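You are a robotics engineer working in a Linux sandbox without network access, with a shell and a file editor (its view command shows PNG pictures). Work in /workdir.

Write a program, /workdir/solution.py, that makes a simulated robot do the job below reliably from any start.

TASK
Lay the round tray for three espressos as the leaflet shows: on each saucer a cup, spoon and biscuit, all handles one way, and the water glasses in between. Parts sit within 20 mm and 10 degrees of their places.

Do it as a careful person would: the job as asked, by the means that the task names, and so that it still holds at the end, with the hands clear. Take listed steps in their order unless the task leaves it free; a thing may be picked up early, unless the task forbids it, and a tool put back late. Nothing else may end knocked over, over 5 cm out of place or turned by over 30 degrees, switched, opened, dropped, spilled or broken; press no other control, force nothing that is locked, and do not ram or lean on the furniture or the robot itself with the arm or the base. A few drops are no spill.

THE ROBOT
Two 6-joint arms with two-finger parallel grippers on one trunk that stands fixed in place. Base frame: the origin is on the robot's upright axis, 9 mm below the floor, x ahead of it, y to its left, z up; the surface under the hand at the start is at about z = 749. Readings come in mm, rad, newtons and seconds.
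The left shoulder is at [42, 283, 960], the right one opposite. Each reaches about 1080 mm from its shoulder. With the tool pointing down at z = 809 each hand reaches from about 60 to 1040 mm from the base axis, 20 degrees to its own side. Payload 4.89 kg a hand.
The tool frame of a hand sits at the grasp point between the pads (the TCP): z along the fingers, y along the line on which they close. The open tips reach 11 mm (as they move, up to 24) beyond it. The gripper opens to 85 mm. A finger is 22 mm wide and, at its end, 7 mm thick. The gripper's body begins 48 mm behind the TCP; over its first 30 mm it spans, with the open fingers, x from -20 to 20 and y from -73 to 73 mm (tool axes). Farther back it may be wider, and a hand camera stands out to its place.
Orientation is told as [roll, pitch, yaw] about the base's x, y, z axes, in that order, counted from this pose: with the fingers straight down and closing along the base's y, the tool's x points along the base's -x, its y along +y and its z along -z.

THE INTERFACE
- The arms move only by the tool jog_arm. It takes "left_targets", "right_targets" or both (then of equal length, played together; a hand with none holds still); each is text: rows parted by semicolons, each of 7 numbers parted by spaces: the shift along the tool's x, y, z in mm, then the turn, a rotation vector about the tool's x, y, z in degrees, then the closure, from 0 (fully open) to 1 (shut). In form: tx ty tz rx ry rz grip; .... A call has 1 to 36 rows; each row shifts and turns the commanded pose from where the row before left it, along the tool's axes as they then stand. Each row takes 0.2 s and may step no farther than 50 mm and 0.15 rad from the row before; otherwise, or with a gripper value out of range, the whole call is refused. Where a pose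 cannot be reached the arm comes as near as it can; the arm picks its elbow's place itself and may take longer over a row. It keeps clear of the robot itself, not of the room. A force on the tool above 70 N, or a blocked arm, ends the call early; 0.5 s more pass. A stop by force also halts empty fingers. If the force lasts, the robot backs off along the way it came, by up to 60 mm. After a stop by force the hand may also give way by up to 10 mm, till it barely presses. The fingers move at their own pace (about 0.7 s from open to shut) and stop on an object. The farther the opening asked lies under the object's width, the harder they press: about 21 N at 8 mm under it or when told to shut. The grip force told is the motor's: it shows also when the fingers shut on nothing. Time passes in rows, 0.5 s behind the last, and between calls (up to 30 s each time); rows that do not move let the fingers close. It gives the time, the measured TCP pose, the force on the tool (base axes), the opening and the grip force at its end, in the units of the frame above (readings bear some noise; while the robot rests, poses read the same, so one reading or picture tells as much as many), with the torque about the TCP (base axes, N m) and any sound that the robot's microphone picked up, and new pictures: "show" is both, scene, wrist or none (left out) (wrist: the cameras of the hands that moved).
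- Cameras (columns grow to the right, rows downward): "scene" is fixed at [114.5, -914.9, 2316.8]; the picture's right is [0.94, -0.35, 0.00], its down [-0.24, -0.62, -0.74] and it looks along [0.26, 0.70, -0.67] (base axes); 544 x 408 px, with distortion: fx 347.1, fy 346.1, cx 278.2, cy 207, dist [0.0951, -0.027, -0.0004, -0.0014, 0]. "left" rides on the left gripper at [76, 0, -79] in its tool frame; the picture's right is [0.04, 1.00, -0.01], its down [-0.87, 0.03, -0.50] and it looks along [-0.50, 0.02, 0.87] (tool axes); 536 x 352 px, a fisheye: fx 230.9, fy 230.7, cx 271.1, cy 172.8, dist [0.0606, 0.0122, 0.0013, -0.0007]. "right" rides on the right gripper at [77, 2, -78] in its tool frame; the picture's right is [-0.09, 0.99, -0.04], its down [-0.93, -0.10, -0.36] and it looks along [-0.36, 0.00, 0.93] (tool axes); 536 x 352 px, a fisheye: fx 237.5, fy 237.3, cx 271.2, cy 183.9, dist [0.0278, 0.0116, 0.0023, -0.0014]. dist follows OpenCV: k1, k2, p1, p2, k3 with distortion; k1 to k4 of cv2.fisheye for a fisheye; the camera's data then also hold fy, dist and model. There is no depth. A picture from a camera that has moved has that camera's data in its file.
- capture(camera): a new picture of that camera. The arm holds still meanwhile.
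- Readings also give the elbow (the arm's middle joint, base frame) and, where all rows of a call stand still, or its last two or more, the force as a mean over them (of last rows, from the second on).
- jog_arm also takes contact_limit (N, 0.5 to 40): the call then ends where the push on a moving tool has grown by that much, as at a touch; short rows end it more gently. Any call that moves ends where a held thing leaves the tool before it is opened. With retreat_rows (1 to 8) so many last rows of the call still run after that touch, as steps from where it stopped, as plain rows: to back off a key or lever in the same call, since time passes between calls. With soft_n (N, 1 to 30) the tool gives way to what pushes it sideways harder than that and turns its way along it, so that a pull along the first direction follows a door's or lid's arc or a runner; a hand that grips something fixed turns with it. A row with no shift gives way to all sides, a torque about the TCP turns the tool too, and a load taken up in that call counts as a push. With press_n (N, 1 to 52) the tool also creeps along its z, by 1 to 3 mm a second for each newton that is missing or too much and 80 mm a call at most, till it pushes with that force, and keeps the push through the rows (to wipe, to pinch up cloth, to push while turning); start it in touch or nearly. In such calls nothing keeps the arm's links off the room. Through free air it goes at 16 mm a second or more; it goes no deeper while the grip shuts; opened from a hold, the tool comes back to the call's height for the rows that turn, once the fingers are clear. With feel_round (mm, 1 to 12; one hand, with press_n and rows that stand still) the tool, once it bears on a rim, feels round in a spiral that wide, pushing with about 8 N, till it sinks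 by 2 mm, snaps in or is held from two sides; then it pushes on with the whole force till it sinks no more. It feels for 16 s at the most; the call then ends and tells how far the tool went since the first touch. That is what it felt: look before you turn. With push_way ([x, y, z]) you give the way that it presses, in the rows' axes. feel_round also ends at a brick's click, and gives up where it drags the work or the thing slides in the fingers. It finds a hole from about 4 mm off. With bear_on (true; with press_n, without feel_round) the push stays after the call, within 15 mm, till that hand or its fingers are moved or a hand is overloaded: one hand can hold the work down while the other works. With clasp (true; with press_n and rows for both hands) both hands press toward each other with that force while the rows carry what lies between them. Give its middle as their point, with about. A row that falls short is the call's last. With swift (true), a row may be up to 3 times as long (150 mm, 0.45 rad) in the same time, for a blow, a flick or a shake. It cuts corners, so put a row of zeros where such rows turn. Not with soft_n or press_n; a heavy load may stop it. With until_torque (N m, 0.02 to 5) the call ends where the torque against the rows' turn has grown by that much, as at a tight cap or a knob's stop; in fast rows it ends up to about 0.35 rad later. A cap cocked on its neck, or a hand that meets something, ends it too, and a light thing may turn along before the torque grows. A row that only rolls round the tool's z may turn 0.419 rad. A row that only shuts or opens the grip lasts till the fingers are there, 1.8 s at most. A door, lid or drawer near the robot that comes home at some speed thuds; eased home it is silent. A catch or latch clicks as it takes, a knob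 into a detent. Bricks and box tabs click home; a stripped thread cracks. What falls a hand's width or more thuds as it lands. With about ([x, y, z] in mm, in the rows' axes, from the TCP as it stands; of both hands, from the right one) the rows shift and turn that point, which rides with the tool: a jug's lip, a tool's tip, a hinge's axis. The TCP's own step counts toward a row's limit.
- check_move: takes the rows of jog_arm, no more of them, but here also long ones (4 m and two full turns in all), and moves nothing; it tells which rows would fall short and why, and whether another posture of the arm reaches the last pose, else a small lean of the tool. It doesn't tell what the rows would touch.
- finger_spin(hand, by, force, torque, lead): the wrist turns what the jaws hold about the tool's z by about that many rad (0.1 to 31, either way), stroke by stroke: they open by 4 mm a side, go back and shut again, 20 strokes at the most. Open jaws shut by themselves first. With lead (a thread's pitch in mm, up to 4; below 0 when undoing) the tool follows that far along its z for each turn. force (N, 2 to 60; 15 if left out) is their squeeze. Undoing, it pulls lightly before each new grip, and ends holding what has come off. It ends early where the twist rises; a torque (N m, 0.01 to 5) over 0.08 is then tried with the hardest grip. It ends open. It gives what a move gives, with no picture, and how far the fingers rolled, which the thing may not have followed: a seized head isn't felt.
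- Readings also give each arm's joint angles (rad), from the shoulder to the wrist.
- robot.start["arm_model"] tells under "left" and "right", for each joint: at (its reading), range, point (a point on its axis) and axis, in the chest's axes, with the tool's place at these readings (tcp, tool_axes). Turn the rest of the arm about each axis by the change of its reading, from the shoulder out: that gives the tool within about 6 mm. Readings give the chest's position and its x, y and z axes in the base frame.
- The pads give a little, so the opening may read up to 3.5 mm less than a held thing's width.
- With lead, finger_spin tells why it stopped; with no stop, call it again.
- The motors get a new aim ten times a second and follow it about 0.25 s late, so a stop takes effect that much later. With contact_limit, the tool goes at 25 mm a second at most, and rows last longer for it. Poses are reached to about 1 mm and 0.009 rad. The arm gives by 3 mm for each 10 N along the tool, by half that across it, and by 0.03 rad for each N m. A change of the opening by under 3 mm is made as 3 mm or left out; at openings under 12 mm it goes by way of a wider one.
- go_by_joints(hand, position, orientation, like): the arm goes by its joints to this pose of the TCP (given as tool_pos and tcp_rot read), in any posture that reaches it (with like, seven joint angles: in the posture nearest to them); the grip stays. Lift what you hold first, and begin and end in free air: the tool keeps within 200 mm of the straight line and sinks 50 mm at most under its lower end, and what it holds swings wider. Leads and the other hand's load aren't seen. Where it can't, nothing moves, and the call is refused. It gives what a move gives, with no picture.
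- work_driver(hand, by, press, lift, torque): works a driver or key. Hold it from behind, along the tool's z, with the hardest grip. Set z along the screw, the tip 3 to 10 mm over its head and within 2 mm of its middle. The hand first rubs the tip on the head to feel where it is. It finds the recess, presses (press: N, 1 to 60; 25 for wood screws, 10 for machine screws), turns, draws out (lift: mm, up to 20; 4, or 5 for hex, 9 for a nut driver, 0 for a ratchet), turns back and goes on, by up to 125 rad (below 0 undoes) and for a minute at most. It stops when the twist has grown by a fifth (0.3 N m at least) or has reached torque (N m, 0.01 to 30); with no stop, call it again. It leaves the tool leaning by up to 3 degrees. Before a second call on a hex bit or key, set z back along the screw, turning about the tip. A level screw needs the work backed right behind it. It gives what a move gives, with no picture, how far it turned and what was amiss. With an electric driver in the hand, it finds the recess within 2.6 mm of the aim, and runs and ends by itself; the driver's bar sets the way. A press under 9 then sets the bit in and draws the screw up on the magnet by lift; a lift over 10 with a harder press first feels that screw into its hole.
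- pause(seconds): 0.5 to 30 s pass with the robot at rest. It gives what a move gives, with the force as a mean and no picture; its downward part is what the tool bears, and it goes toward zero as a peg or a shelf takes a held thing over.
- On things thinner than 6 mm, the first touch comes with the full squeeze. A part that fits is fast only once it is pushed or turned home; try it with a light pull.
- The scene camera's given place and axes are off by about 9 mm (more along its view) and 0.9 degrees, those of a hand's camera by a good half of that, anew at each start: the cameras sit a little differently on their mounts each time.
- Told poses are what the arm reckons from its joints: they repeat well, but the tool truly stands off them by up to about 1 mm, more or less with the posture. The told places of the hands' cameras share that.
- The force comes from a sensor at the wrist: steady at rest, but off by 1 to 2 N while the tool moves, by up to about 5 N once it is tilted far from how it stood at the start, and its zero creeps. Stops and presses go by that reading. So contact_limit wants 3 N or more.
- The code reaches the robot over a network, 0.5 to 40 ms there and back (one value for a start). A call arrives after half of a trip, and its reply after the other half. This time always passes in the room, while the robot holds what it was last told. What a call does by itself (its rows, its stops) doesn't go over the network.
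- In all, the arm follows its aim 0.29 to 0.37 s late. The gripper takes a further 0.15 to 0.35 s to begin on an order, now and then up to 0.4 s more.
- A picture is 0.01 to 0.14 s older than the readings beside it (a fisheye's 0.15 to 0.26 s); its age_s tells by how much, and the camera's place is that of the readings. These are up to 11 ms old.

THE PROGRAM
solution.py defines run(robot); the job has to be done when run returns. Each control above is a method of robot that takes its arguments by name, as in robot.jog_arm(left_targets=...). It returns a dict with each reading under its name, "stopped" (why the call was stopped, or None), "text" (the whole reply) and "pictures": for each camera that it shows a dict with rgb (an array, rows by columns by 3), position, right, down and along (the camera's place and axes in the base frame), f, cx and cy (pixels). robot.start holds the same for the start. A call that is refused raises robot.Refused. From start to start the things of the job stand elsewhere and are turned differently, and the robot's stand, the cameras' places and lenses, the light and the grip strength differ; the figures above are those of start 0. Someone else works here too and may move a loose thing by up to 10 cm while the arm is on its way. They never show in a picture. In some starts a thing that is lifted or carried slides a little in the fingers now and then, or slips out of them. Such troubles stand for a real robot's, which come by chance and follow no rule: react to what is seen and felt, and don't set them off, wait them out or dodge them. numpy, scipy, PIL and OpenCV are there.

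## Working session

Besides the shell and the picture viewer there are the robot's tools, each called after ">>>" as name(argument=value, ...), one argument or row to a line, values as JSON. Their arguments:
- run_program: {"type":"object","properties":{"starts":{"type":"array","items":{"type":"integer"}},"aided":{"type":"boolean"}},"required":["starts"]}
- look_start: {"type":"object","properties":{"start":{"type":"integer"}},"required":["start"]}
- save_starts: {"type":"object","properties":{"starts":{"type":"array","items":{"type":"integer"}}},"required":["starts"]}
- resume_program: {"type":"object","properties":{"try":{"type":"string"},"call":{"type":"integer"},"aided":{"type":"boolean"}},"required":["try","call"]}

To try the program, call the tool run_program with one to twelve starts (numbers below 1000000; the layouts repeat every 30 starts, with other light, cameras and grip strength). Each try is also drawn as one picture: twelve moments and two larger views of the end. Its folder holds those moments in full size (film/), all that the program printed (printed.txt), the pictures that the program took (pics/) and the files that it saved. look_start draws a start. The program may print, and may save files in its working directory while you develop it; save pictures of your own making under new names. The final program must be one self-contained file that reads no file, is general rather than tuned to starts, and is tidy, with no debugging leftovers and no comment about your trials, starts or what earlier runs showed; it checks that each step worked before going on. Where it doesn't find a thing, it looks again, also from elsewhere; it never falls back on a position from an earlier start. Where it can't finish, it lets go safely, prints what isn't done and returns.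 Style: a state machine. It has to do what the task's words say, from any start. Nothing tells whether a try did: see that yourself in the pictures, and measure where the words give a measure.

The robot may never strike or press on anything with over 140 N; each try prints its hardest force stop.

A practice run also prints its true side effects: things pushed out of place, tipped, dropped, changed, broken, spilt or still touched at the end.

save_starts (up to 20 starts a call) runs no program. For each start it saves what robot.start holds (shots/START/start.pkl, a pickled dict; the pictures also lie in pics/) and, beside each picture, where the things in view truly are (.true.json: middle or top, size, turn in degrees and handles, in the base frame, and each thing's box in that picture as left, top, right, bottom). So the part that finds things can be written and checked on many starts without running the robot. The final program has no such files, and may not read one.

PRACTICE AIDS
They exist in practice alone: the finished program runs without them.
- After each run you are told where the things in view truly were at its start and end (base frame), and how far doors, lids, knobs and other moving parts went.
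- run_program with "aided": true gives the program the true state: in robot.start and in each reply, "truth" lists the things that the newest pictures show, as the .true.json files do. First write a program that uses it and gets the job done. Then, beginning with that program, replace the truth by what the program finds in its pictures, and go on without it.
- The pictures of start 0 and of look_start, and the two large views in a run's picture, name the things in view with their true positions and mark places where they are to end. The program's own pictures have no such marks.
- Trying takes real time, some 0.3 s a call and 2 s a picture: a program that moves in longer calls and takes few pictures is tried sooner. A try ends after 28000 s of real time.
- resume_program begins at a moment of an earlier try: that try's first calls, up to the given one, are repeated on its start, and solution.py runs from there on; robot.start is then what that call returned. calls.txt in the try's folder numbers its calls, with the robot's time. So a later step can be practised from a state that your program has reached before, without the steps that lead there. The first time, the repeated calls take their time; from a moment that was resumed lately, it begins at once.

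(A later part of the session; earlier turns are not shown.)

```bash
cd /workdir && cat src/10_head.py src/45_hand.py src/60_things.py
```

```text
"""Lays a round tray for three espressos: saucers, spoons, biscuits, cups, then water glasses.

The hand cameras are calibrated on the tray's rim and find the parts by their outlines. Each part is
looked at, taken, carried, set down and measured; what is missing or out of place is laid again.
Lengths are in mm and angles in radians unless said otherwise.
"""
from collections import Counter, namedtuple
from itertools import product

import cv2
import numpy as np
from scipy.optimize import least_squares
from scipy.spatial.transform import Rotation

UP = np.array([0.0, 0.0, 1.0])
TOOL_DOWN = np.diag([-1.0, 1.0, -1.0])
FULL_OPENING, SQUEEZE = 85.0, 9.0

# The tray at its nominal size; heights count from the table.
TRAY_RADIUS, TRAY_FLOOR, TRAY_RIM = 175.0, 5.0, 23.5
BOARD_TOP = 10.0
HOVER = 135.0
COVERS = 3


class Trouble(Exception):
    """A step did not go as planned."""


def wrap(angle, period=2 * np.pi):
    return (angle + period / 2) % period - period / 2


def heading(angle):
    """Level unit vector(s) at an angle from the base's x."""
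    angle = np.asarray(angle, float)
    return np.stack([np.cos(angle), np.sin(angle), np.zeros_like(angle)], -1)


def turn(rotvec):
    return Rotation.from_rotvec(rotvec).as_matrix()


def yawed(angle):
    return turn(np.multiply.outer(angle, UP))


def rotvec_of(matrix):
    return Rotation.from_matrix(matrix).as_rotvec()


def length(vectors):
    return np.linalg.norm(vectors, axis=-1)


def unit(vectors):
    return vectors / length(vectors)[..., None]


def dot(a, b):
    return np.sum(a * b, -1)


def combinations(*ranges):
    return [axis.ravel() for axis in np.meshgrid(*ranges, indexing="ij")]




class Hand:
    """One arm with its gripper and its camera."""

    def __init__(self, robot, side):
        self.robot, self.side, self.reading = robot, side, robot.start
        self.arm = Arm(robot.start["arm_model"][side], np.array(robot.start["chest position"]))
        self.opening = FULL_OPENING
        self.mount = np.zeros(6)
        self.eye = (np.array(robot.start["pictures"][side]["position"]) - self.position) @ self.axes
        self.home = self.arm.base * [1, 1.9, 1] + [400, 0, 130]

    @property
    def position(self):
        return np.array(self.reading[self.side + "_tool_pos"], float)

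    @property
    def axes(self):
        return Rotation.from_euler("xyz", self.reading[self.side + "_tcp_rot"]).as_matrix() @ TOOL_DOWN

    @property
    def width(self):
        return self.reading[self.side + "_gripper_width"]

    @property
    def holds(self):
        return self.width > self.opening + 1.5 and self.reading[self.side + "_gripper_force"] > 5

    def jog(self, steps, **options):
        """Play steps of shift and turn; tells why they were stopped, if so."""
        closure = 1 - self.opening / FULL_OPENING
        for first in range(0, len(steps), 36):
            rows = "; ".join(" ".join(f"{value:.4f}" for value in (*step, closure)) for step in steps[first:first + 36])
            self.reading = self.robot.jog_arm(**{self.side + "_targets": rows}, **options)
            if self.reading["stopped"]:
                break
        return self.reading["stopped"]

    def steps_to(self, position, axes, pace, level):
        """Steps to a pose that start and end gently; pace is the share of the top speed."""
        positions, frames = self.arm.route((self.position, self.axes), (position, axes), level, 800)
        effort = np.maximum(length(np.diff(positions, axis=0)) / 46,
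                            length(rotvec_of(frames[1:] @ frames[:-1].transpose(0, 2, 1))) / 0.135)
        effort = np.append(0, np.cumsum(effort + 1e-9)) / pace
        count = int(np.ceil(effort[-1])) + 2
        speeds = np.minimum(np.minimum(np.arange(count) + 1, count - np.arange(count)), 3)
        marks = np.append(0, np.cumsum(speeds)) * effort[-1] / speeds.sum()
        stops = np.round(np.interp(marks, effort, np.arange(len(effort)))).astype(int)
        return [[*(positions[b] - positions[a]) @ frames[a], *np.degrees(rotvec_of(frames[a].T @ frames[b]))]
                for a, b in zip(stops, stops[1:])]

    def move(self, position, axes, pace=1.0, level=False):
        """Go through free air."""
        stopped = self.jog(self.steps_to(position, axes, pace, level) + [np.zeros(6)])
        if stopped or length(self.position - position) > 12:
            raise Trouble(f"the {self.side} hand did not arrive: {stopped or 'out of reach'}")

    def feel(self, position, axes, force=4.0):
        """Go slowly until something is touched; tells how much of the way is left."""
        self.jog(self.steps_to(position, axes, 0.08, True), contact_limit=force)
        return length(self.position - position)

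    def grip(self, opening):
        self.opening = float(np.clip(opening, 0, FULL_OPENING))
        self.jog(np.zeros((2, 6)))

    def touch(self, point):
        """Bring the shut fingers down on the surface near a point; tells its height."""
        self.opening, spot = 0.0, point + tip_depth(0) * UP
        self.move(spot + 35 * UP, TOOL_DOWN)
        if self.feel(spot - 12 * UP, TOOL_DOWN, 3) < 2:
            raise Trouble("the fingers felt nothing")
        return self.position[2] - tip_depth(0)

    def rise(self, height):
        if self.position[2] < height - 15:
            self.move(self.arm.drawn_in(np.append(self.position[:2], height), self.axes), self.axes)

    def park(self):
        if length(self.position - self.home) > 20:
            self.move(self.home, TOOL_DOWN)

    def view(self):
        picture = self.robot.capture(camera=self.side)["pictures"][self.side]
        return View(picture, self.position, self.axes, min(self.width, FULL_OPENING), self.mount)

    def look(self, target, distance, lean=(0, 0), roll=None, aside=0.0):
        """View a point from above, along a line that leans forward and to the left as nearly as asked."""
        leans = np.radians(np.arange(-45, 46, 5))
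        forward, left, spin = combinations(leans, leans, np.radians(np.arange(0, 360, 15)))
        sight = turn(np.stack([left, -forward, 0 * spin], -1))
        axes = sight @ yawed(spin) @ turn([0, 0.28, 0]) @ turn([aside, 0, 0]) @ TOOL_DOWN
        positions = target + distance * sight[:, :, 2] - axes @ self.eye
        rolls = self.arm.solve(positions, axes)[1]
        if roll is None:
            cost = 0.04 * np.abs(rolls - self.arm.solve(self.position, self.axes)[1])
        else:
            cost = 0.3 * np.abs(rolls - roll)
        cost += np.hypot(forward - lean[0], 3 * (left - lean[1]))
        cost[~self.arm.reaches(positions, axes, 15) | (positions[:, 2] < target[2] + 90)] = np.inf
        best = cost.argmin()
        if np.isinf(cost[best]):
            raise Trouble(f"the {self.side} hand cannot look there")
        self.opening = FULL_OPENING
        self.move(positions[best], axes[best])
        return self.view()

    def bulk(self, positions, axes, opening):
        """Middles and radii of balls that cover the gripper, the camera and the wrist in these poses."""
        gripper = np.concatenate(gripper_parts(opening))
        local = np.concatenate([gripper, [self.eye + [5, 0, -15], [0, 0, -170], [0, 0, -205]]])
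        elbow, cuff, knuckle, centre = np.moveaxis(self.arm.solve(positions, axes)[3], -2, 0)
        wrist = np.stack([0.8 * cuff + 0.2 * elbow, cuff, knuckle, centre], -2)
        middles = np.concatenate([positions[:, None] + local @ axes.transpose(0, 2, 1), wrist], 1)
        return middles, np.concatenate([np.zeros(len(gripper)), [32, 45, 45, 55, 70, 70, 70]])


def oval(half_x, half_y, height, count, middle=0.0):
    """Points on a level ellipse, each followed by its outward normal."""
    spokes = heading((np.arange(count) + 0.5) * 2 * np.pi / count)
    normals = spokes * [half_y, half_x, 0]
    return np.hstack([spokes * [half_x, half_y, 0] + [middle, 0, height], normals / length(normals)[:, None]])


def both_sides(points, normal):
    """Points with their outward normal, and their mirror images."""
    edge = np.hstack([points, np.tile(normal, (len(points), 1))])
    return np.vstack([edge, edge * np.tile(1 - 2 * np.abs(normal), 2)])


def hole(outline):
    return outline * [1, 1, 1, -1, -1, -1]


def lying_outline(heights, radii, foot, tipping):
    """The two sides and the two ends of a round vessel that is tipped over, with their outward normals."""
    levels, spokes = np.linspace(heights[0] + 2, heights[-1] - 3, 20), heading(np.pi + np.linspace(-1, 1, 14))
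    wall, pieces = np.interp(levels, heights, radii), []
    for way in (1, -1):
        side = np.column_stack([0 * wall, way * wall, levels])
        pieces.append((side, unit(np.outer(np.gradient(wall, levels), [-1, 0, 0]) + [0, way, 0])))
    for end, way in ((-1, 1), (0, -1)):
        pieces.append((radii[end] * spokes + heights[end] * UP, np.tile([way, 0, 0], (len(spokes), 1))))
    return [np.hstack([foot + points @ tipping.T, normals]) for points, normals in pieces]


def closed(image, size):
    """An image with its valleys filled where they are narrower than so many pixels."""
    return cv2.morphologyEx(image, cv2.MORPH_CLOSE, cv2.getStructuringElement(cv2.MORPH_ELLIPSE, (size, size)))


class Hold:
    """A family of grasps of a thing, in its own frame and at its nominal size.

    pinch, bite, shifts: the point that the fingers take, how far their tips go beyond it, and how
    far sideways it may be moved. width, room: the thing's width there, and the extra opening.
    azimuths, tilts, crosses: the hand's turn about the upright, about the line on which the fingers
    close, and across that line, in degrees. cost: how much less it is liked than others.
    """

    def __init__(self, pinch, width, tilts, azimuths=(0,), crosses=(0,), shifts=(0,), bite=0, room=12, cost=0):
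        self.width, self.room = width, room
        *angles, shift = combinations(azimuths, tilts, crosses, [0, 180], shifts)
        azimuth, tilt, cross, flip = np.radians(angles)
        turns = Rotation.from_euler("ZXY", np.column_stack([azimuth, cross, -tilt])).as_matrix()
        self.axes = turns @ yawed(flip) @ TOOL_DOWN
        self.pinches = pinch + np.outer(shift, heading(azimuth[0]))
        self.costs = cost + tilt ** 2 + 4 * (cross - cross.mean()) ** 2 + 0.01 * np.abs(shift)
        if bite:
            self.to_tips = bite * self.axes[:, :, 2]
        else:
            # A flat thing is taken by the lower corner of the tips.
            self.to_tips = heading(azimuth) * (7 * np.tanh(3 * tilt))[:, None] + np.outer(11 * np.sin(tilt), UP)


class Thing:
    """A part, or a place for one. Its position is the middle of its foot; measures are nominal.

    symmetry: in how many turns about the upright it looks the same. apart: how near two can be.
    EDGES, sure, leeway: the pieces of its outline, how well they must match for it to count as seen,
    and how much less will do where it is expected. faint: the match under which it is plainly gone.
    TINT, contrast: the mix of log colours that falls outward across them, and what is a faint fall.
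    heights: how far above the table its foot may be. sweep: the step in which its yaw is tried.
    rivals: the turns in which it looks almost the same.
    POSTS: upright cylinders that cover it, as (x, y, top, radius, slope of a hollow top).
    HOLDS: the ways to take it.
    slide: how far the fingers come in along themselves. span, sag: how far it stands out and hangs
    down when carried. drop: how high above its place it is let go. snug: how far off, in mm and
    degrees, it is laid once more.
    """

    symmetry, tall, flat, apart = 1, False, False, 40
    leeway, faint, contrast, heights, sweep, rivals = 0.1, 0.28, 0.04, (0, 5, 10, 16), 0, [0]
    slide, sag, drop, snug = 0.0, 0.0, 0.5, (9, 6.5)

    def __init__(self, position, yaw, size, pitch=0.0):
        self.position, self.yaw, self.size, self.pitch = np.array(position, float), yaw, size, pitch
        # As last seen: its margin, how well its outline matched, and the share of that in sight.
        self.match, self.likeness, self.in_sight = 0.0, 0.0, 0.0

    def at(self, points):
        return self.position + self.size * np.asarray(points, float) @ yawed(self.yaw).T

    @classmethod
    def tint(cls, rgb):
        return cv2.GaussianBlur(np.log(rgb + 12) @ np.float32(cls.TINT), (0, 0), 0.6)

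    def margin(self, finder, fits):
        """Above zero if it is there, given how well each piece of its outline matches."""
        return fits.mean() - self.sure

    def posts(self):
        posts = np.array(self.POSTS, float)
        return np.column_stack([self.at(posts[:, :3]), self.size * posts[:, 3], posts[:, 4]])

    def in_the_way(self):
        """Those of its posts that the hand which takes it has to keep off."""
        return np.zeros((0, 5))

    def distance(self, other):
        return length((self.position - other.position)[:2])

    def angle(self, other):
        return np.degrees(abs(wrap(self.yaw - other.yaw, 2 * np.pi / self.symmetry)))

    def clashes(self, other):
        """Whether the two cannot both be there."""
        return (type(other) is type(self) or self.tall and other.tall) and self.distance(other) < self.apart

    def grasps(self, hold):
        """The tool's positions and axes for one of its holds, in its own frame."""
        pinches = self.size * (hold.pinches + self.pitch * hold.pinches[:, :1] * UP)
        return pinches + hold.to_tips - tip_depth(self.size * hold.width) * hold.axes[:, :, 2], hold.axes


class Tray(Thing):
    EDGES, sure, TINT, heights = [oval(TRAY_RADIUS, TRAY_RADIUS, TRAY_RIM, 120)], 0.55, (-0.5, -0.5, 0), [0]
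    POSTS = [(0, 0, 26, TRAY_RADIUS, 1.15), (0, 0, TRAY_FLOOR, TRAY_RADIUS, 0), (0, 0, 0, 3000, 0)]


class Saucer(Thing):
    name, symmetry = "saucer", 48
    EDGES, sure, TINT, heights = [oval(63, 63, 15, 72)], 0.5, (0, 0, 1), (3, 10)
    SLOPE = 0.19
    POSTS = [(0, 0, 18, 63, SLOPE)]
    HOLDS = [Hold((0, -57.5, 20.5), 6, tilts=[0], crosses=[48], bite=11.3)]
    slide, span, sag, drop = 30.0, 63, 42, 4.0


class Spoon(Thing):
    name, flat, apart, on_saucer, facing = "spoon", True, 12, (40.5, -3, 16.5), 88
    EDGES = [oval(14.5, 9.7, 5.5, 20, middle=34), both_sides(np.linspace((-47, 4.2, 4), (17, 2.4, 4), 22), (0, 1, 0))]
    sure, leeway, TINT, contrast, heights, sweep = 0.69, 0.25, (1.5, 0, -0.5), 0.15, (2, 9, 16, 23), 5
    POSTS = [(34, 0, 9, 13, 0)] + [(x, 0, 9, 4, 0) for x in range(-46, 20, 8)]
    HOLDS = [Hold((0, 0, -1), 6.5, [15, 22, 30, 38], [0, 180], crosses=range(-24, 25, 4), shifts=[0, -11, -22, -33])]
    span = 50

    @classmethod
    def tint(cls, rgb):
        """Steel may be lighter or darker than what it lies on: take how much small things stand out either way."""
        light = super().tint(rgb)
        return closed(np.tanh(2 * (closed(light, 27) + closed(-light, 7))), 5)

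    def margin(self, finder, fits):
        """Unlike other thin lines, it has a bowl that is dark all round a glint, and its handle comes to an end."""
        rings = np.array([oval(14.5 * share, 9.7 * share, 5, 20, 34)[:, :3] for share in np.linspace(0.05, 1, 11)])
        ends = np.array([[(x, 0, 4) for x in range(first, first + 10, 2)] for first in (-62, -46)])
        rings, ends = (self.at(points + self.pitch * points[..., :1] * UP) for points in (rings, ends))
        light = np.log([view.sample(rings)[0][..., :2].mean(-1) + 12 for view in finder.views])
        glint = np.median(light[:, :6].max((1, 2)) - np.percentile(light[:, 5:].min(1), 90, axis=1))
        ending = np.mean([np.diff(finder.sample(view, ends)[0].mean(1)) for view in finder.views])
        return fits @ [0.6, 0.4] + 0.4 * np.clip(glint, 0, 0.6) + 0.3 * np.clip(ending, 0, 0.5) - self.sure

    def clashes(self, other):
        bowls = length(self.at([34, 0, 0]) - other.at([34, 0, 0]))
        reversed_twin = self.distance(other) < 30 and self.angle(other) > 165
        return isinstance(other, Spoon) and (bowls < self.apart or reversed_twin)


class Biscuit(Thing):
    name, flat, symmetry, apart, on_saucer, facing = "biscuit", True, 2, 28, (-45.5, 0, 16), 90
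    EDGES = [both_sides(np.linspace((-19, 18.3, 4), (19, 18.3, 4), 14), (0, 1, 0)),
             both_sides(np.linspace((22, -16, 4), (22, 16, 4), 12), (1, 0, 0))]
    sure, TINT, contrast, heights, sweep, rivals = 0.45, (1.5, -1.5, 0), 0.08, (4, 12, 20), 7.5, [0, 90]
    POSTS = [(0, 0, 9, 19, 0)] + [(x, y, 8, 9, 0) for x in (-14, 14) for y in (-11, 0, 11)]
    HOLDS = [Hold((0, 0, -0.5), 44, range(20, 51, 5), [90, 270], cost=1),
             Hold((0, 0, -0.5), 44, [20, 30], [90, 270], shifts=[-10, -5, 5, 10], room=8, cost=2),
             Hold((0, 0, 0), 36.6, [0, 10, 20, 30], [0, 180], [-8, 0, 8], range(-10, 11, 5), room=9)]
    span, snug = 29, (15, 8.5)

    def margin(self, finder, fits):
        """Its wrapper is redder than what lies round it, on every side."""
        outline = np.vstack(self.EDGES)
        rings = self.at([outline[:, :3] + away * outline[:, 3:] for away in (-3, 6)])
        inside, outside = np.median([finder.sample(view, rings)[0] for view in finder.views], 0)
        return min(fits.mean() - self.sure, np.percentile(inside, 65) - np.percentile(outside, 75) - 0.2)


class Cup(Thing):
    name, tall, on_saucer, facing = "cup", True, (0, 0, 10.7), -90
    EDGES, sure, TINT = [hole(oval(25.5, 25.5, 55, 48)), oval(29, 29, 55, 48)], 0.53, (0, 0, 1)
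    HANDLE = np.array([(36.6 + 9.8 * np.cos(angle), 0, 35.5 + 11.8 * np.sin(angle))
                       for angle in np.linspace(-1.75, 1.9, 24)])
    HANDLE_RADIUS = 2.56
    POSTS = [(0, 0, 55, 30, 0), (33, 0, 51, 6, 0), (40, 0, 51, 6, 0), (47, 0, 50, 6, 0)]
    HOLDS = [Hold((0, 0, 46), 58, range(0, 61, 5), range(0, 360, 10), bite=10)]
    span = 45

    def margin(self, finder, fits):
        """The rim's outer edge counts less, as it is lost against white."""
        return fits @ [0.75, 0.25] - self.sure

    def in_the_way(self):
        return self.posts()[1:]


class Glass(Thing):
    name, tall, symmetry = "glass", True, 48
    EDGES, sure, TINT = [hole(oval(24.7, 24.7, 72, 48)), oval(27.1, 27.1, 72, 48)], 0.48, (-0.5, -0.5, 0)
    POSTS = [(0, 0, 75, 27, 0)]
    HOLDS = [Hold((0, 0, 64), 53, range(0, 61, 5), bite=10, room=14)]
    span = 27


class Fallen(Thing):
    """A cup or glass on its side, its mouth toward its own x.

    FOOT, TIPPING: where the middle of its base has come to, and how it is turned from upright.
    """

    tall, leeway, faint, heights, sweep, rivals = True, 0.04, 0.15, (1, 9), 8, [0, 180]
    span, sag, drop = 45, 28, -4.0

    def clashes(self, other):
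        return self.distance(other) < self.apart and not isinstance(other, Saucer)


class FallenCup(Fallen):
    name, FOOT, TIPPING = "fallen cup", np.array([-27, 0, 22]), turn([0, np.radians(80), 0])
    EDGES, sure, contrast = lying_outline([0, 5, 14, 28, 55], [17, 18, 24, 27.5, 29], FOOT, TIPPING), 0.38, 0.01
    POSTS = [(-14, 0, 52, 25, 0), (12, 0, 60, 31, 0), (8, 0, 15, 44, 0)]
    HOLDS = [Hold((2, 0, 27), 55, range(-42, 43, 7), crosses=[-20, 0, 20], bite=5, room=20)]

    @classmethod
    def tint(cls, rgb):
        return cv2.GaussianBlur(np.log(rgb + 12), (0, 0), 1)

    def margin(self, finder, fits):
        """All of its outline shows, and the wall within is of an even white."""
        wall = level_grid(np.array([-2, 0, 50]), 15, 12, 3)
        tints = np.array([finder.sample(view, self.at(wall))[0] for view in finder.views])
        colourful = np.median(np.percentile(np.ptp(tints, axis=-1), 85, axis=(1, 2)))
        uneven = np.median(np.ptp(tints.mean(-1), axis=1))
        return min(fits.mean() - self.sure, fits.min() - 0.08, 0.5 - colourful, 0.35 - uneven)


class FallenGlass(Fallen):
    name, FOOT, TIPPING = "fallen glass", np.array([-37, 0, 24.5]), turn([0, np.radians(88), 0])
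    EDGES, sure, contrast = lying_outline([-1.5, 13, 75.5], [21, 26.2, 28.3], FOOT, TIPPING), 0.28, 0.15
    POSTS = [(-22, 0, 50, 26, 0), (0, 0, 52, 26, 0), (22, 0, 54, 30, 0)]
    HOLDS = [Hold((-3, 0, 25.5), 51, range(-42, 43, 7), crosses=[-20, 0, 20], bite=6, room=22)]

    @classmethod
    def tint(cls, rgb):
        """It has the colour of what it lies on: take how strong the edges are."""
        strength = length(np.hypot(*slopes(np.log(rgb + 12), 0.7)))
        return closed(np.tanh(strength / (0.02 + 2 * np.median(strength))), 7)


class Righted(Thing):
    """A place to stand a fallen cup or glass up, in the grasp in which it was taken."""

    symmetry, POSTS = 48, [(0, 0, 75, 42, 0)]

    def __init__(self, position, fallen):
        super().__init__(position, 0, fallen.size)
        self.foot, self.tipping = fallen.size * fallen.FOOT, fallen.TIPPING

    def grasps(self, hold):
        positions, axes = super().grasps(hold)
        return (positions - self.foot) @ self.tipping, self.tipping.T @ axes


ORDER = (Saucer, Spoon, Biscuit, Cup, Glass)
FALLEN = {Cup: FallenCup, Glass: FallenGlass}
```

```bash
cd /workdir && cat src/65_finder.py src/70_plan.py src/80_table.py
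```

```text
def agreement(across, along, faint):
    """Near 1 where the tint falls clearly across an edge and stays the same along it."""
    return across / (np.hypot(across, 2 * along) + faint)


class Finder:
    """Finds things of one kind by matching their outline to the edges in some views."""

    STEP = 1.3

    def __init__(self, kind, size, views, cups=()):
        self.kind, self.size, self.views = kind, size, views
        self.outline = np.vstack(kind.EDGES)
        self.tints, self.clears = {}, {}
        for view in views:
            self.tints[view], self.clears[view] = kind.tint(view.rgb), view.clear.copy()
            for cup in cups:
                body = cup.at(np.vstack([oval(30, 30, 55, 24), oval(24, 24, 10, 24)])[:, :3])
                cv2.fillConvexPoly(self.clears[view], cv2.convexHull(view.project(body).astype(np.int32)), 0)

    def sample(self, view, points):
        """The tint at a grid of points, and which of them are in plain sight."""
        pixels = view.project(points).astype(np.float32)
        return (cv2.remap(self.tints[view], pixels, None, cv2.INTER_CUBIC),
                cv2.remap(self.clears[view], pixels, None, cv2.INTER_NEAREST))

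    def edge(self, view, points, normals, tangents):
        """The tint's fall across an edge and along it, and which of its points are in plain sight."""
        ways = -normals, normals, -tangents, tangents
        tints, clears = zip(*(self.sample(view, points + 1.1 * way) for way in ways))
        return tints[0] - tints[1], tints[2] - tints[3], clears[0] * clears[1]

    def edges(self, poses):
        """The same for the outline in poses (x, y, z, yaw, pitch); indexed by view, pose and point."""
        turns = yawed(poses[:, 3]).transpose(0, 2, 1)
        points, normals = poses[:, None, :3] + self.size * self.outline[:, :3] @ turns, self.outline[:, 3:] @ turns
        points[..., 2] += np.outer(poses[:, 4], self.size * self.outline[:, 0])
        return np.stack([self.edge(view, points, normals, np.cross(UP, normals)) for view in self.views], 1)

    def refine(self, thing):
        """The best match near a thing's pose."""
        kind, depth = self.kind, len(self.views) > 1
        steps = [1, 1, 3 * depth, np.radians(kind.sweep) / 2.7, 0.05 * (depth and kind is Spoon)]
        moves = np.column_stack(combinations(*[[0, -step, step] if step else [0] for step in steps]))
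        pose = np.array([*thing.position, thing.yaw, thing.pitch])
        weights = self.edges(pose[None])[2]
        around = np.pad(level_grid(np.zeros(3), 6, 6, 1.2).reshape(-1, 3), ((0, 0), (0, 2)))
        for changes in [around] + [scale * moves for scale in (2, 1, 1, 0.5, 0.5, 0.25, 0.25, 0.12)]:
            poses = pose + changes
            across, along, _ = self.edges(poses)
            sharpness = (weights * across / np.sqrt(np.hypot(across, along) + 0.05)).mean((0, 2))
            pose = poses[np.argmax(sharpness - 0.3 * poses[:, 4] ** 2)]
        across, along, _ = self.edges(pose[None])
        firsts = np.cumsum([0] + [len(edge) for edge in kind.EDGES[:-1]])
        fit, seen, whole = (np.add.reduceat(values.sum((0, 1)), firsts) for values in
                            (weights * agreement(across, along, kind.contrast), weights, np.ones_like(weights)))
        found = kind(pose[:3], pose[3], self.size, pose[4])
        found.likeness, found.in_sight = (fit / (seen + 1)).mean(), (seen / whole).min()
        found.match = found.margin(self, fit / (seen + 1))
        return found

    def measure(self, thing):
        """The same, trying each of the turns in which it looks almost alike."""
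        yaws = thing.yaw + np.radians(thing.rivals)
        rivals = [self.kind(thing.position, yaw, self.size, thing.pitch) for yaw in yaws]
        return max(map(self.refine, rivals), key=lambda found: found.likeness)

    def handle_yaw(self, cup, expected=None):
        """The way in which a cup's handle points; it may be lighter or darker than what is behind it."""
        yaws = np.radians(np.arange(0, 360, 1.0))
        points = cup.position + self.size * Cup.HANDLE @ yawed(yaws).transpose(0, 2, 1)
        score = 0 if expected is None else 0.12 * (np.abs(wrap(yaws - expected)) < 0.4)
        for view in self.views:
            rays = unit(points - view.position)
            normals = np.cross(unit(np.gradient(points, axis=1)), rays)
            both = 1
            for side in (unit(normals), -unit(normals)):
                outline = points + self.size * Cup.HANDLE_RADIUS * side
                across, along, clear = self.edge(view, outline, side, np.cross(rays, side))
                weights = clear * length(normals)
                both = both * (dot(weights, np.abs(agreement(across, along, 0.012))) + 1) / (weights.sum(1) + 3)
            score = score + np.sqrt(both) / len(self.views)
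        return yaws[score.argmax()]

    def fall(self, tint):
        """The way in which the tint falls at the points of a level grid."""
        slope = np.array(slopes(tint, 0.6))
        return -slope / (np.hypot(*slope) + 0.5 * self.kind.contrast)

    def expected_fall(self, normals):
        return normals

    def mean_fall(self, grid):
        field, count = 0, 0
        for view in self.views:
            tint, clear = self.sample(view, grid)
            field, count = field + clear * self.fall(tint), count + clear
        return field / np.maximum(count, 0.6 * len(self.views))

    def search(self, centre, radius):
        """The things round a point on the table, the surest first."""
        kind, points = self.kind, self.size * self.outline[:, :3]
        half = int(length(points[:, :2]).max() / self.STEP) + 1
        grid = level_grid(centre, radius + half * self.STEP, radius + half * self.STEP, self.STEP)
        best, poses = np.zeros(grid.shape[:2], np.float32), np.zeros((*grid.shape[:2], 2))
        levels = (points[:, 2] - points[:, 2].min()) // 13
        layers = [levels == level for level in np.unique(levels)]
        shares = np.vstack([np.full((len(edge), 1), 1 / len(edge)) for edge in kind.EDGES])
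        for height in kind.heights:
            fields = [self.mean_fall(grid + (height + points[layer, 2].mean()) * UP) for layer in layers]
            for yaw in np.radians(np.arange(0, 360 / kind.symmetry, kind.sweep or 360)):
                cells = np.round(points @ yawed(yaw).T / self.STEP).astype(int) + half
                falls, score = self.expected_fall(self.outline[:, 3:] @ yawed(yaw).T) * shares, 0
                for layer, field in zip(layers, fields):
                    kernel = np.zeros((2 * half + 1, 2 * half + 1, 3), np.float32)
                    np.add.at(kernel, (cells[layer, 0], cells[layer, 1]), falls[layer])
                    score = score + sum(cv2.filter2D(field[axis], -1, kernel[..., axis]) for axis in (0, 1))
                poses[score > best] = height, yaw
                best = np.maximum(best, score)
        best[length(grid - centre) > radius] = 0
        found = []
        for _ in range(40):
            cell = np.unravel_index(best.argmax(), best.shape)
            rough = kind(grid[cell] + poses[cell][0] * UP, poses[cell][1], self.size)
            hoped_fits = np.full(len(kind.EDGES), best[cell] / len(kind.EDGES) + 0.15)
            if len(found) < 7 and rough.margin(self, hoped_fits) > -0.12:
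                found.append(self.measure(rough))
            best[length(grid - grid[cell]) < 12] = 0
        found.sort(key=lambda thing: -thing.match)
        return [thing for thing in found if thing.match > 0 and thing.in_sight > 0.55]


class SilhouetteFinder(Finder):
    """Finds things that may be lighter or darker than what is behind them: only an edge's line counts."""

    def edge(self, view, points, normals, tangents):
        across, along, clear = super().edge(view, points, normals, tangents)
        return length(across) - length(along), length(along), clear

    def fall(self, tint):
        """Its angle is doubled, so that opposite ways come out the same."""
        along_x, along_y = slopes(tint, 0.6)
        doubled = ((along_x + 1j * along_y) ** 2).sum(-1)
        doubled /= (np.sqrt(np.abs(doubled)) + 0.25 * self.kind.contrast) ** 2
        return np.float32([doubled.real, doubled.imag])

    def expected_fall(self, normals):
        return heading(2 * np.arctan2(normals[:, 1], normals[:, 0]))


Plan = namedtuple("Plan", "cost thing place hand pick put width opening", defaults=[None] * 7)


def gaps(middles, radii, posts):
    """For each pose and post, the least gap between the post and the pose's balls."""
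    least = np.full((len(middles), len(posts)), np.inf)
    low, high = middles.min(0) - radii[:, None], middles.max(0) + radii[:, None]
    for index, (x, y, top, radius, slope) in enumerate(posts):
        near = (low[:, 2] < top + 30) & (np.maximum(low[:, :2] - [x, y], [x, y] - high[:, :2]).max(1) < radius + 30)
        if near.any():
            points = middles[:, near]
            aside = np.hypot(points[..., 0] - x, points[..., 1] - y) - radius
            above = points[..., 2] - top - slope * np.minimum(aside, 0)
            gap = np.hypot(np.maximum(aside, 0), np.maximum(above, 0)) + np.minimum(np.maximum(aside, above), 0)
            least[:, index] = (gap - radii[near]).min(1)
    return least


class Planner:
    """Chooses the hand and the grasp that move one thing among the others."""

    DETOUR = 1.5

    def __init__(self, hands, table, thing, failed):
        self.hands, self.table, self.thing, self.failed = hands, table, thing, failed
        self.posts = table.posts(without=thing)
        self.stops = self.free_poses() if thing.tall else []
        self.rated = {}

    def rate(self, hand, hold, thing):
        """For each grasp of a hold, on a thing where it stands: its cost and the tool's pose."""
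        offsets, frames = thing.grasps(hold)
        turns = self.table.lean(thing) @ yawed(thing.yaw + np.arange(thing.symmetry) * 2 * np.pi / thing.symmetry)
        positions, axes = thing.position + offsets @ turns.transpose(0, 2, 1), turns[:, None] @ frames
        slack, roll, out, _ = hand.arm.solve(positions, axes)
        cost = (hold.costs + 0.3 * np.maximum(1 - slack / 30, 0) ** 2 + 0.004 * roll ** 2
                + 1.5 * np.maximum(-dot(axes[..., 2], out), 0) ** 2)
        for position, frame in self.failed:
            cost += 0.6 * ((length(positions - position) < 8) & (np.abs(axes[..., 1] @ frame[:, 1]) > 0.9)
                           & (axes[..., 2] @ frame[:, 2] > 0.98))
        able = hand.arm.reaches(positions, axes) & hand.arm.reaches(positions + 30 * UP, axes)
        cost[~able] = np.inf
        if able.any():
            posts, width = np.concatenate([self.posts, thing.in_the_way()]), thing.size * hold.width
            stages = [(thing.slide, width + hold.room), (0, width + hold.room if thing.slide else width)]
            gap = np.min([gaps(*hand.bulk((positions - back * axes[..., 2])[able], axes[able], opening), posts)
                          for back, opening in stages], 0)
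            gap[:, posts[:, 2] > self.table.height + 45] -= 3
            if thing.flat:
                # The tips stay above the wide things that it lies on.
                under = (posts[:, 3] > 50) & (length(posts[:, :2] - thing.position[:2]) < posts[:, 3])
                rise = np.clip(0.3 - gap[:, under].min(1), 0, 9)
                gap[:, under] += rise[:, None]
                positions[able] += np.outer(rise, UP)
                cost[able] += 0.2 * rise
            tight = np.maximum(1 - gap / 10, 0) ** 2 + np.maximum(-gap, 0)
            cost[able] += np.where(gap.min(1) > -2, tight.sum(1), np.inf)
        best = cost.argmin(0), np.arange(len(offsets))
        return cost[best], positions[best], axes[best]

    def rating(self, *case):
        if case not in self.rated:
            self.rated[case] = self.rate(*case)
        return self.rated[case]

    def direct(self, thing, place):
        """The best way from one pose to another in a single grasp; it costs infinity if there is none."""
        plan = Plan(np.inf, thing, place)
        for hand, hold in product(self.hands, self.table.holds_for(thing)):
            pick_cost, *picks = self.rating(hand, hold, thing)
            if np.isfinite(pick_cost).any():
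                put_cost, *puts = self.rating(hand, hold, place)
                cost, width = pick_cost + put_cost, thing.size * hold.width
                if cost.min() < plan.cost:
                    pick, put = ([part[cost.argmin()] for part in poses] for poses in (picks, puts))
                    plan = Plan(cost.min(), thing, place, hand, pick, put, width, width + hold.room)
        return plan

    def has_room(self, pose):
        own, others = pose.posts()[:, None], self.posts[self.posts[:, 3] < 50]
        return (length(own[..., :2] - others[:, :2]) > own[..., 3] + others[:, 3] + 2).all()

    def free_poses(self):
        """Poses in which a cup or glass can be put down for a while."""
        thing = self.thing
        spots = self.table.vacated + (self.table.places(Glass) if isinstance(thing, Cup) else [])
        yaws = np.radians(np.arange(0, 360 / thing.symmetry, 60))
        poses = [type(thing)(spot.position, yaw, thing.size) for spot, yaw in product(spots, yaws)]
        return [pose for pose in poses if pose.distance(thing) > 30 and self.has_room(pose)]

    def to(self, place):
        """The first move on the way to a place, with the cost of the whole way."""
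        plan = self.direct(self.thing, place)
        for stop in self.stops if plan.cost > self.DETOUR + 0.5 else ():
            first = self.direct(self.thing, stop)
            cost = first.cost + self.DETOUR + self.direct(stop, place).cost
            if cost < plan.cost:
                plan = first._replace(cost=cost)
        return plan

    def aside(self):
        """The best move out of the way."""
        return cheapest(self.direct(self.thing, stop) for stop in self.stops)

    def upright(self):
        """The first move that it takes to stand a fallen cup or glass up."""
        places = [Righted(spot.position, self.thing) for spot in self.table.vacated]
        return cheapest(self.to(place) for place in places if self.has_room(place))


def cheapest(plans):
    return min(plans, key=lambda plan: plan.cost, default=Plan(np.inf))


class Table:
    """What is known of the tray, the parts and their places."""

    # The leaflet's plan: radii and bearings about the tray's middle, from the back; far places first.
    LEAFLET = {Saucer: 92 * heading(np.radians([0, 120, -120])), Glass: 121 * heading(np.radians([60, -60, 180]))}
    # How far from the middle of the views things are seen well, and at all.
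    NEAR, FAR = 100.0, 165.0

    def __init__(self, rim, radius, facing):
        self.size = radius / TRAY_RADIUS
        self.tray = Tray(rim - self.size * TRAY_RIM * UP, facing, self.size)
        self.height = self.tray.position[2]
        self.floor = self.height + self.size * TRAY_FLOOR
        self.things, self.rails, self.vacated, self.missed = [], [], [], []
        # Whether anything has happened that may have tipped a cup or glass over.
        self.upset = False

    def all_of(self, kind):
        """The parts of a kind, the surest first."""
        return sorted((thing for thing in self.things if isinstance(thing, kind)), key=lambda thing: -thing.match)

    def nearest(self, place, within=np.inf):
        """The part of the place's kind that is nearest to it, or None."""
        near = [thing for thing in self.all_of(type(place)) if thing.distance(place) < within]
        return min(near, key=place.distance, default=None)

    def is_filled(self, place, distance, angle):
        thing = self.nearest(place, distance)
        return thing is not None and thing.angle(place) < angle

    def is_ready(self, place):
        """Whether a place has its saucer, if it needs one, and nothing lies where a cup or glass would stand."""
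        if place.tall and any(thing.flat and thing.distance(place) < 24 for thing in self.things):
            return False
        return isinstance(place, (Saucer, Glass)) or any(saucer.distance(place) < 55 for saucer in self.all_of(Saucer))

    def on_tray(self, thing):
        return thing.distance(self.tray) < self.size * TRAY_RADIUS

    def saucer_under(self, thing):
        """The saucer that a flat thing lies on, or None."""
        return next((saucer for saucer in self.all_of(Saucer) if thing.flat and thing.distance(saucer) < 58), None)

    def on_floor(self, thing):
        """Whether a flat thing lies on the tray's bare floor."""
        low = thing.position[2] < self.floor + 7
        return thing.flat and low and self.on_tray(thing) and not self.saucer_under(thing)

    def holds_for(self, thing):
        """The rails on the boards leave room for the first hold only."""
        return thing.HOLDS if self.on_tray(thing) or any(map(thing.clashes, self.missed)) else thing.HOLDS[:1]

    def worth_a_try(self, kind):
        """The parts of a kind, without those at which the fingers keep failing."""
        return [thing for thing in self.all_of(kind) if sum(map(thing.clashes, self.missed)) < 3]

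    def spare_for(self, place):
        """The parts that could go to a place: the one that is almost there, or those not yet laid."""
        kind = type(place)
        if self.nearest(place, 60):
            return [self.nearest(place)]
        laid = {self.nearest(other, 30) for other in self.places(kind)} - {None}
        spare = [thing for thing in self.worth_a_try(kind) if thing not in laid][:COVERS - len(laid)]
        return [thing for thing in spare if self.on_tray(thing)] or spare

    def tall_beside(self, poses, within):
        """The other cup or glass that is nearest to any of these poses, or None."""
        others = [thing for thing in self.things if thing.tall and thing not in poses]
        distances = {thing: min(map(thing.distance, poses)) for thing in others}
        return min((thing for thing in distances if distances[thing] < within), key=distances.get, default=None)

    def take(self, thing):
        self.things.remove(thing)
        self.rails.clear()
        stood_aside = isinstance(thing, (Saucer, Cup, Glass)) and not self.on_tray(thing)
        if stood_aside and all(thing.distance(spot) > 20 for spot in self.vacated):
            self.vacated.append(thing)

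    def note_rail(self, hand, spoon):
        """If the tips have stopped on a rail under a spoon, keep them off that spot from now on."""
        lowest = (hand.position + np.concatenate(gripper_parts(hand.opening)) @ hand.axes.T)[:, 2].min()
        if self.on_tray(spoon) or lowest < self.height + BOARD_TOP + 4:
            return False
        middle = hand.position + hand.axes @ [-8 * np.sign(hand.axes[2, 0]), 0, tip_depth(hand.opening)]
        self.rails += [[*(middle + aside * hand.axes[:, 1])[:2], lowest + 2, 7, 0] for aside in (-12, 0, 12)]
        return True

    def places(self, kind):
        """Where the parts of a kind belong; those on a saucer go by where it really stands."""
        tray, places = self.tray, []
        if kind in self.LEAFLET:
            return [kind(point, 0, self.size) for point in tray.at(self.LEAFLET[kind] + TRAY_FLOOR * UP)]
        for saucer in self.places(Saucer):
            saucer.position[:2] = (self.nearest(saucer, 30) or saucer).position[:2]
            position = saucer.position + tray.at(kind.on_saucer) - tray.position
            places.append(kind(position, tray.yaw + np.radians(kind.facing), self.size))
        return places

    def lean(self, thing):
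        """How a flat thing is tilted by the saucer that it lies on, if there is one."""
        saucer = self.saucer_under(thing)
        if saucer and thing.distance(saucer) > 25:
            return turn(Saucer.SLOPE * unit(np.cross(thing.position - saucer.position, UP)))
        return np.eye(3)

    def way_out(self, thing):
        """The shortest level shift that brings a thing on the tray's floor out from under the saucers' rims."""
        shifts = level_grid(np.zeros(3), 20, 20, 2).reshape(-1, 3)
        outlines, cost = thing.at(np.vstack(thing.EDGES)[:, :3]) + shifts[:, None], length(shifts)
        for saucer in self.all_of(Saucer):
            nearest = length((outlines - saucer.position)[..., :2]).min(1)
            cost += 5 * np.maximum(self.size * Saucer.span + 2 - nearest, 0)
        return shifts[cost.argmin()]

    def posts(self, without=None):
        return np.vstack([thing.posts() for thing in [self.tray] + self.things if thing is not without] + self.rails)

    def finder(self, kind, views):
        finder = SilhouetteFinder if kind is FallenCup else Finder
        return finder(kind, self.size, views, () if kind.tall else self.all_of(Cup))

    def update(self, views, point, afresh):
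        """Take in what some views show round a point; with afresh, look for parts even if none is missing."""
        spot = Thing([*point[:2], self.height], 0, self.size)
        if spot.distance(self.tray) < 140:
            for tray in self.finder(Tray, views).search(self.tray.position, 120)[:1]:
                if tray.distance(self.tray) > 10:
                    self.tray.position[:2] = tray.position[:2]
        for kind in reversed(ORDER):
            self.track(self.finder(kind, views), spot, afresh or kind.tall or len(self.all_of(kind)) < COVERS)
        for kind, fallen in FALLEN.items():
            if len(self.all_of(kind)) >= COVERS:
                self.things = [thing for thing in self.things if not isinstance(thing, fallen)]
            elif self.upset:
                self.track(self.finder(fallen, views), spot, True)

    def track(self, finder, spot, search):
        """Follow the known parts of one kind round a spot; with search, look for more."""
        for thing in self.all_of(finder.kind):
            if thing.distance(spot) < (self.FAR if thing.tall else self.NEAR):
                self.follow(thing, finder, thing.distance(spot) < self.NEAR)
        if search:
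            for found in filter(self.is_new, finder.search(spot.position, self.FAR)):
                self.add(found, finder.views)

    def follow(self, thing, finder, near):
        """Measure a known part again, or forget it if it is plainly not there."""
        found = finder.measure(thing)
        if found.in_sight > 0.6 and (near or found.likeness < thing.faint):
            self.things.remove(thing)
            if near and thing.sweep:
                turned = finder.search(np.append(thing.position[:2], self.height), 15)
                found = max([found, *filter(self.is_new, turned)], key=lambda rival: rival.likeness)
            if near and found.match > -thing.leeway and self.is_new(found):
                self.add(found, finder.views, thing.yaw)

    def is_new(self, found):
        """Whether something that was found can be there, beside what is known."""
        if isinstance(found, Fallen):
            return found.position[2] > self.height - 5 and not any(map(found.clashes, self.things))
        return not any(map(found.clashes, self.all_of(ORDER)))

    def add(self, thing, views, expected_yaw=None):
        if isinstance(thing, Cup):
            thing.yaw = Finder(Cup, self.size, views, [thing]).handle_yaw(thing, expected_yaw)
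        if self.on_floor(thing):
            thing.position[2] = self.floor
        self.things.append(thing)

    def is_unchanged(self, thing, view):
        """Whether a view shows a part, and the tall ones round it, where they were."""
        for other in self.things:
            if other is thing or other.tall and other.distance(thing) < 130:
                found = self.finder(type(other), [view]).refine(other)
                shifted = other is thing and found.distance(other) > 6
                if found.in_sight > 0.6 and (shifted or found.likeness < other.faint):
                    return False
        return True
```

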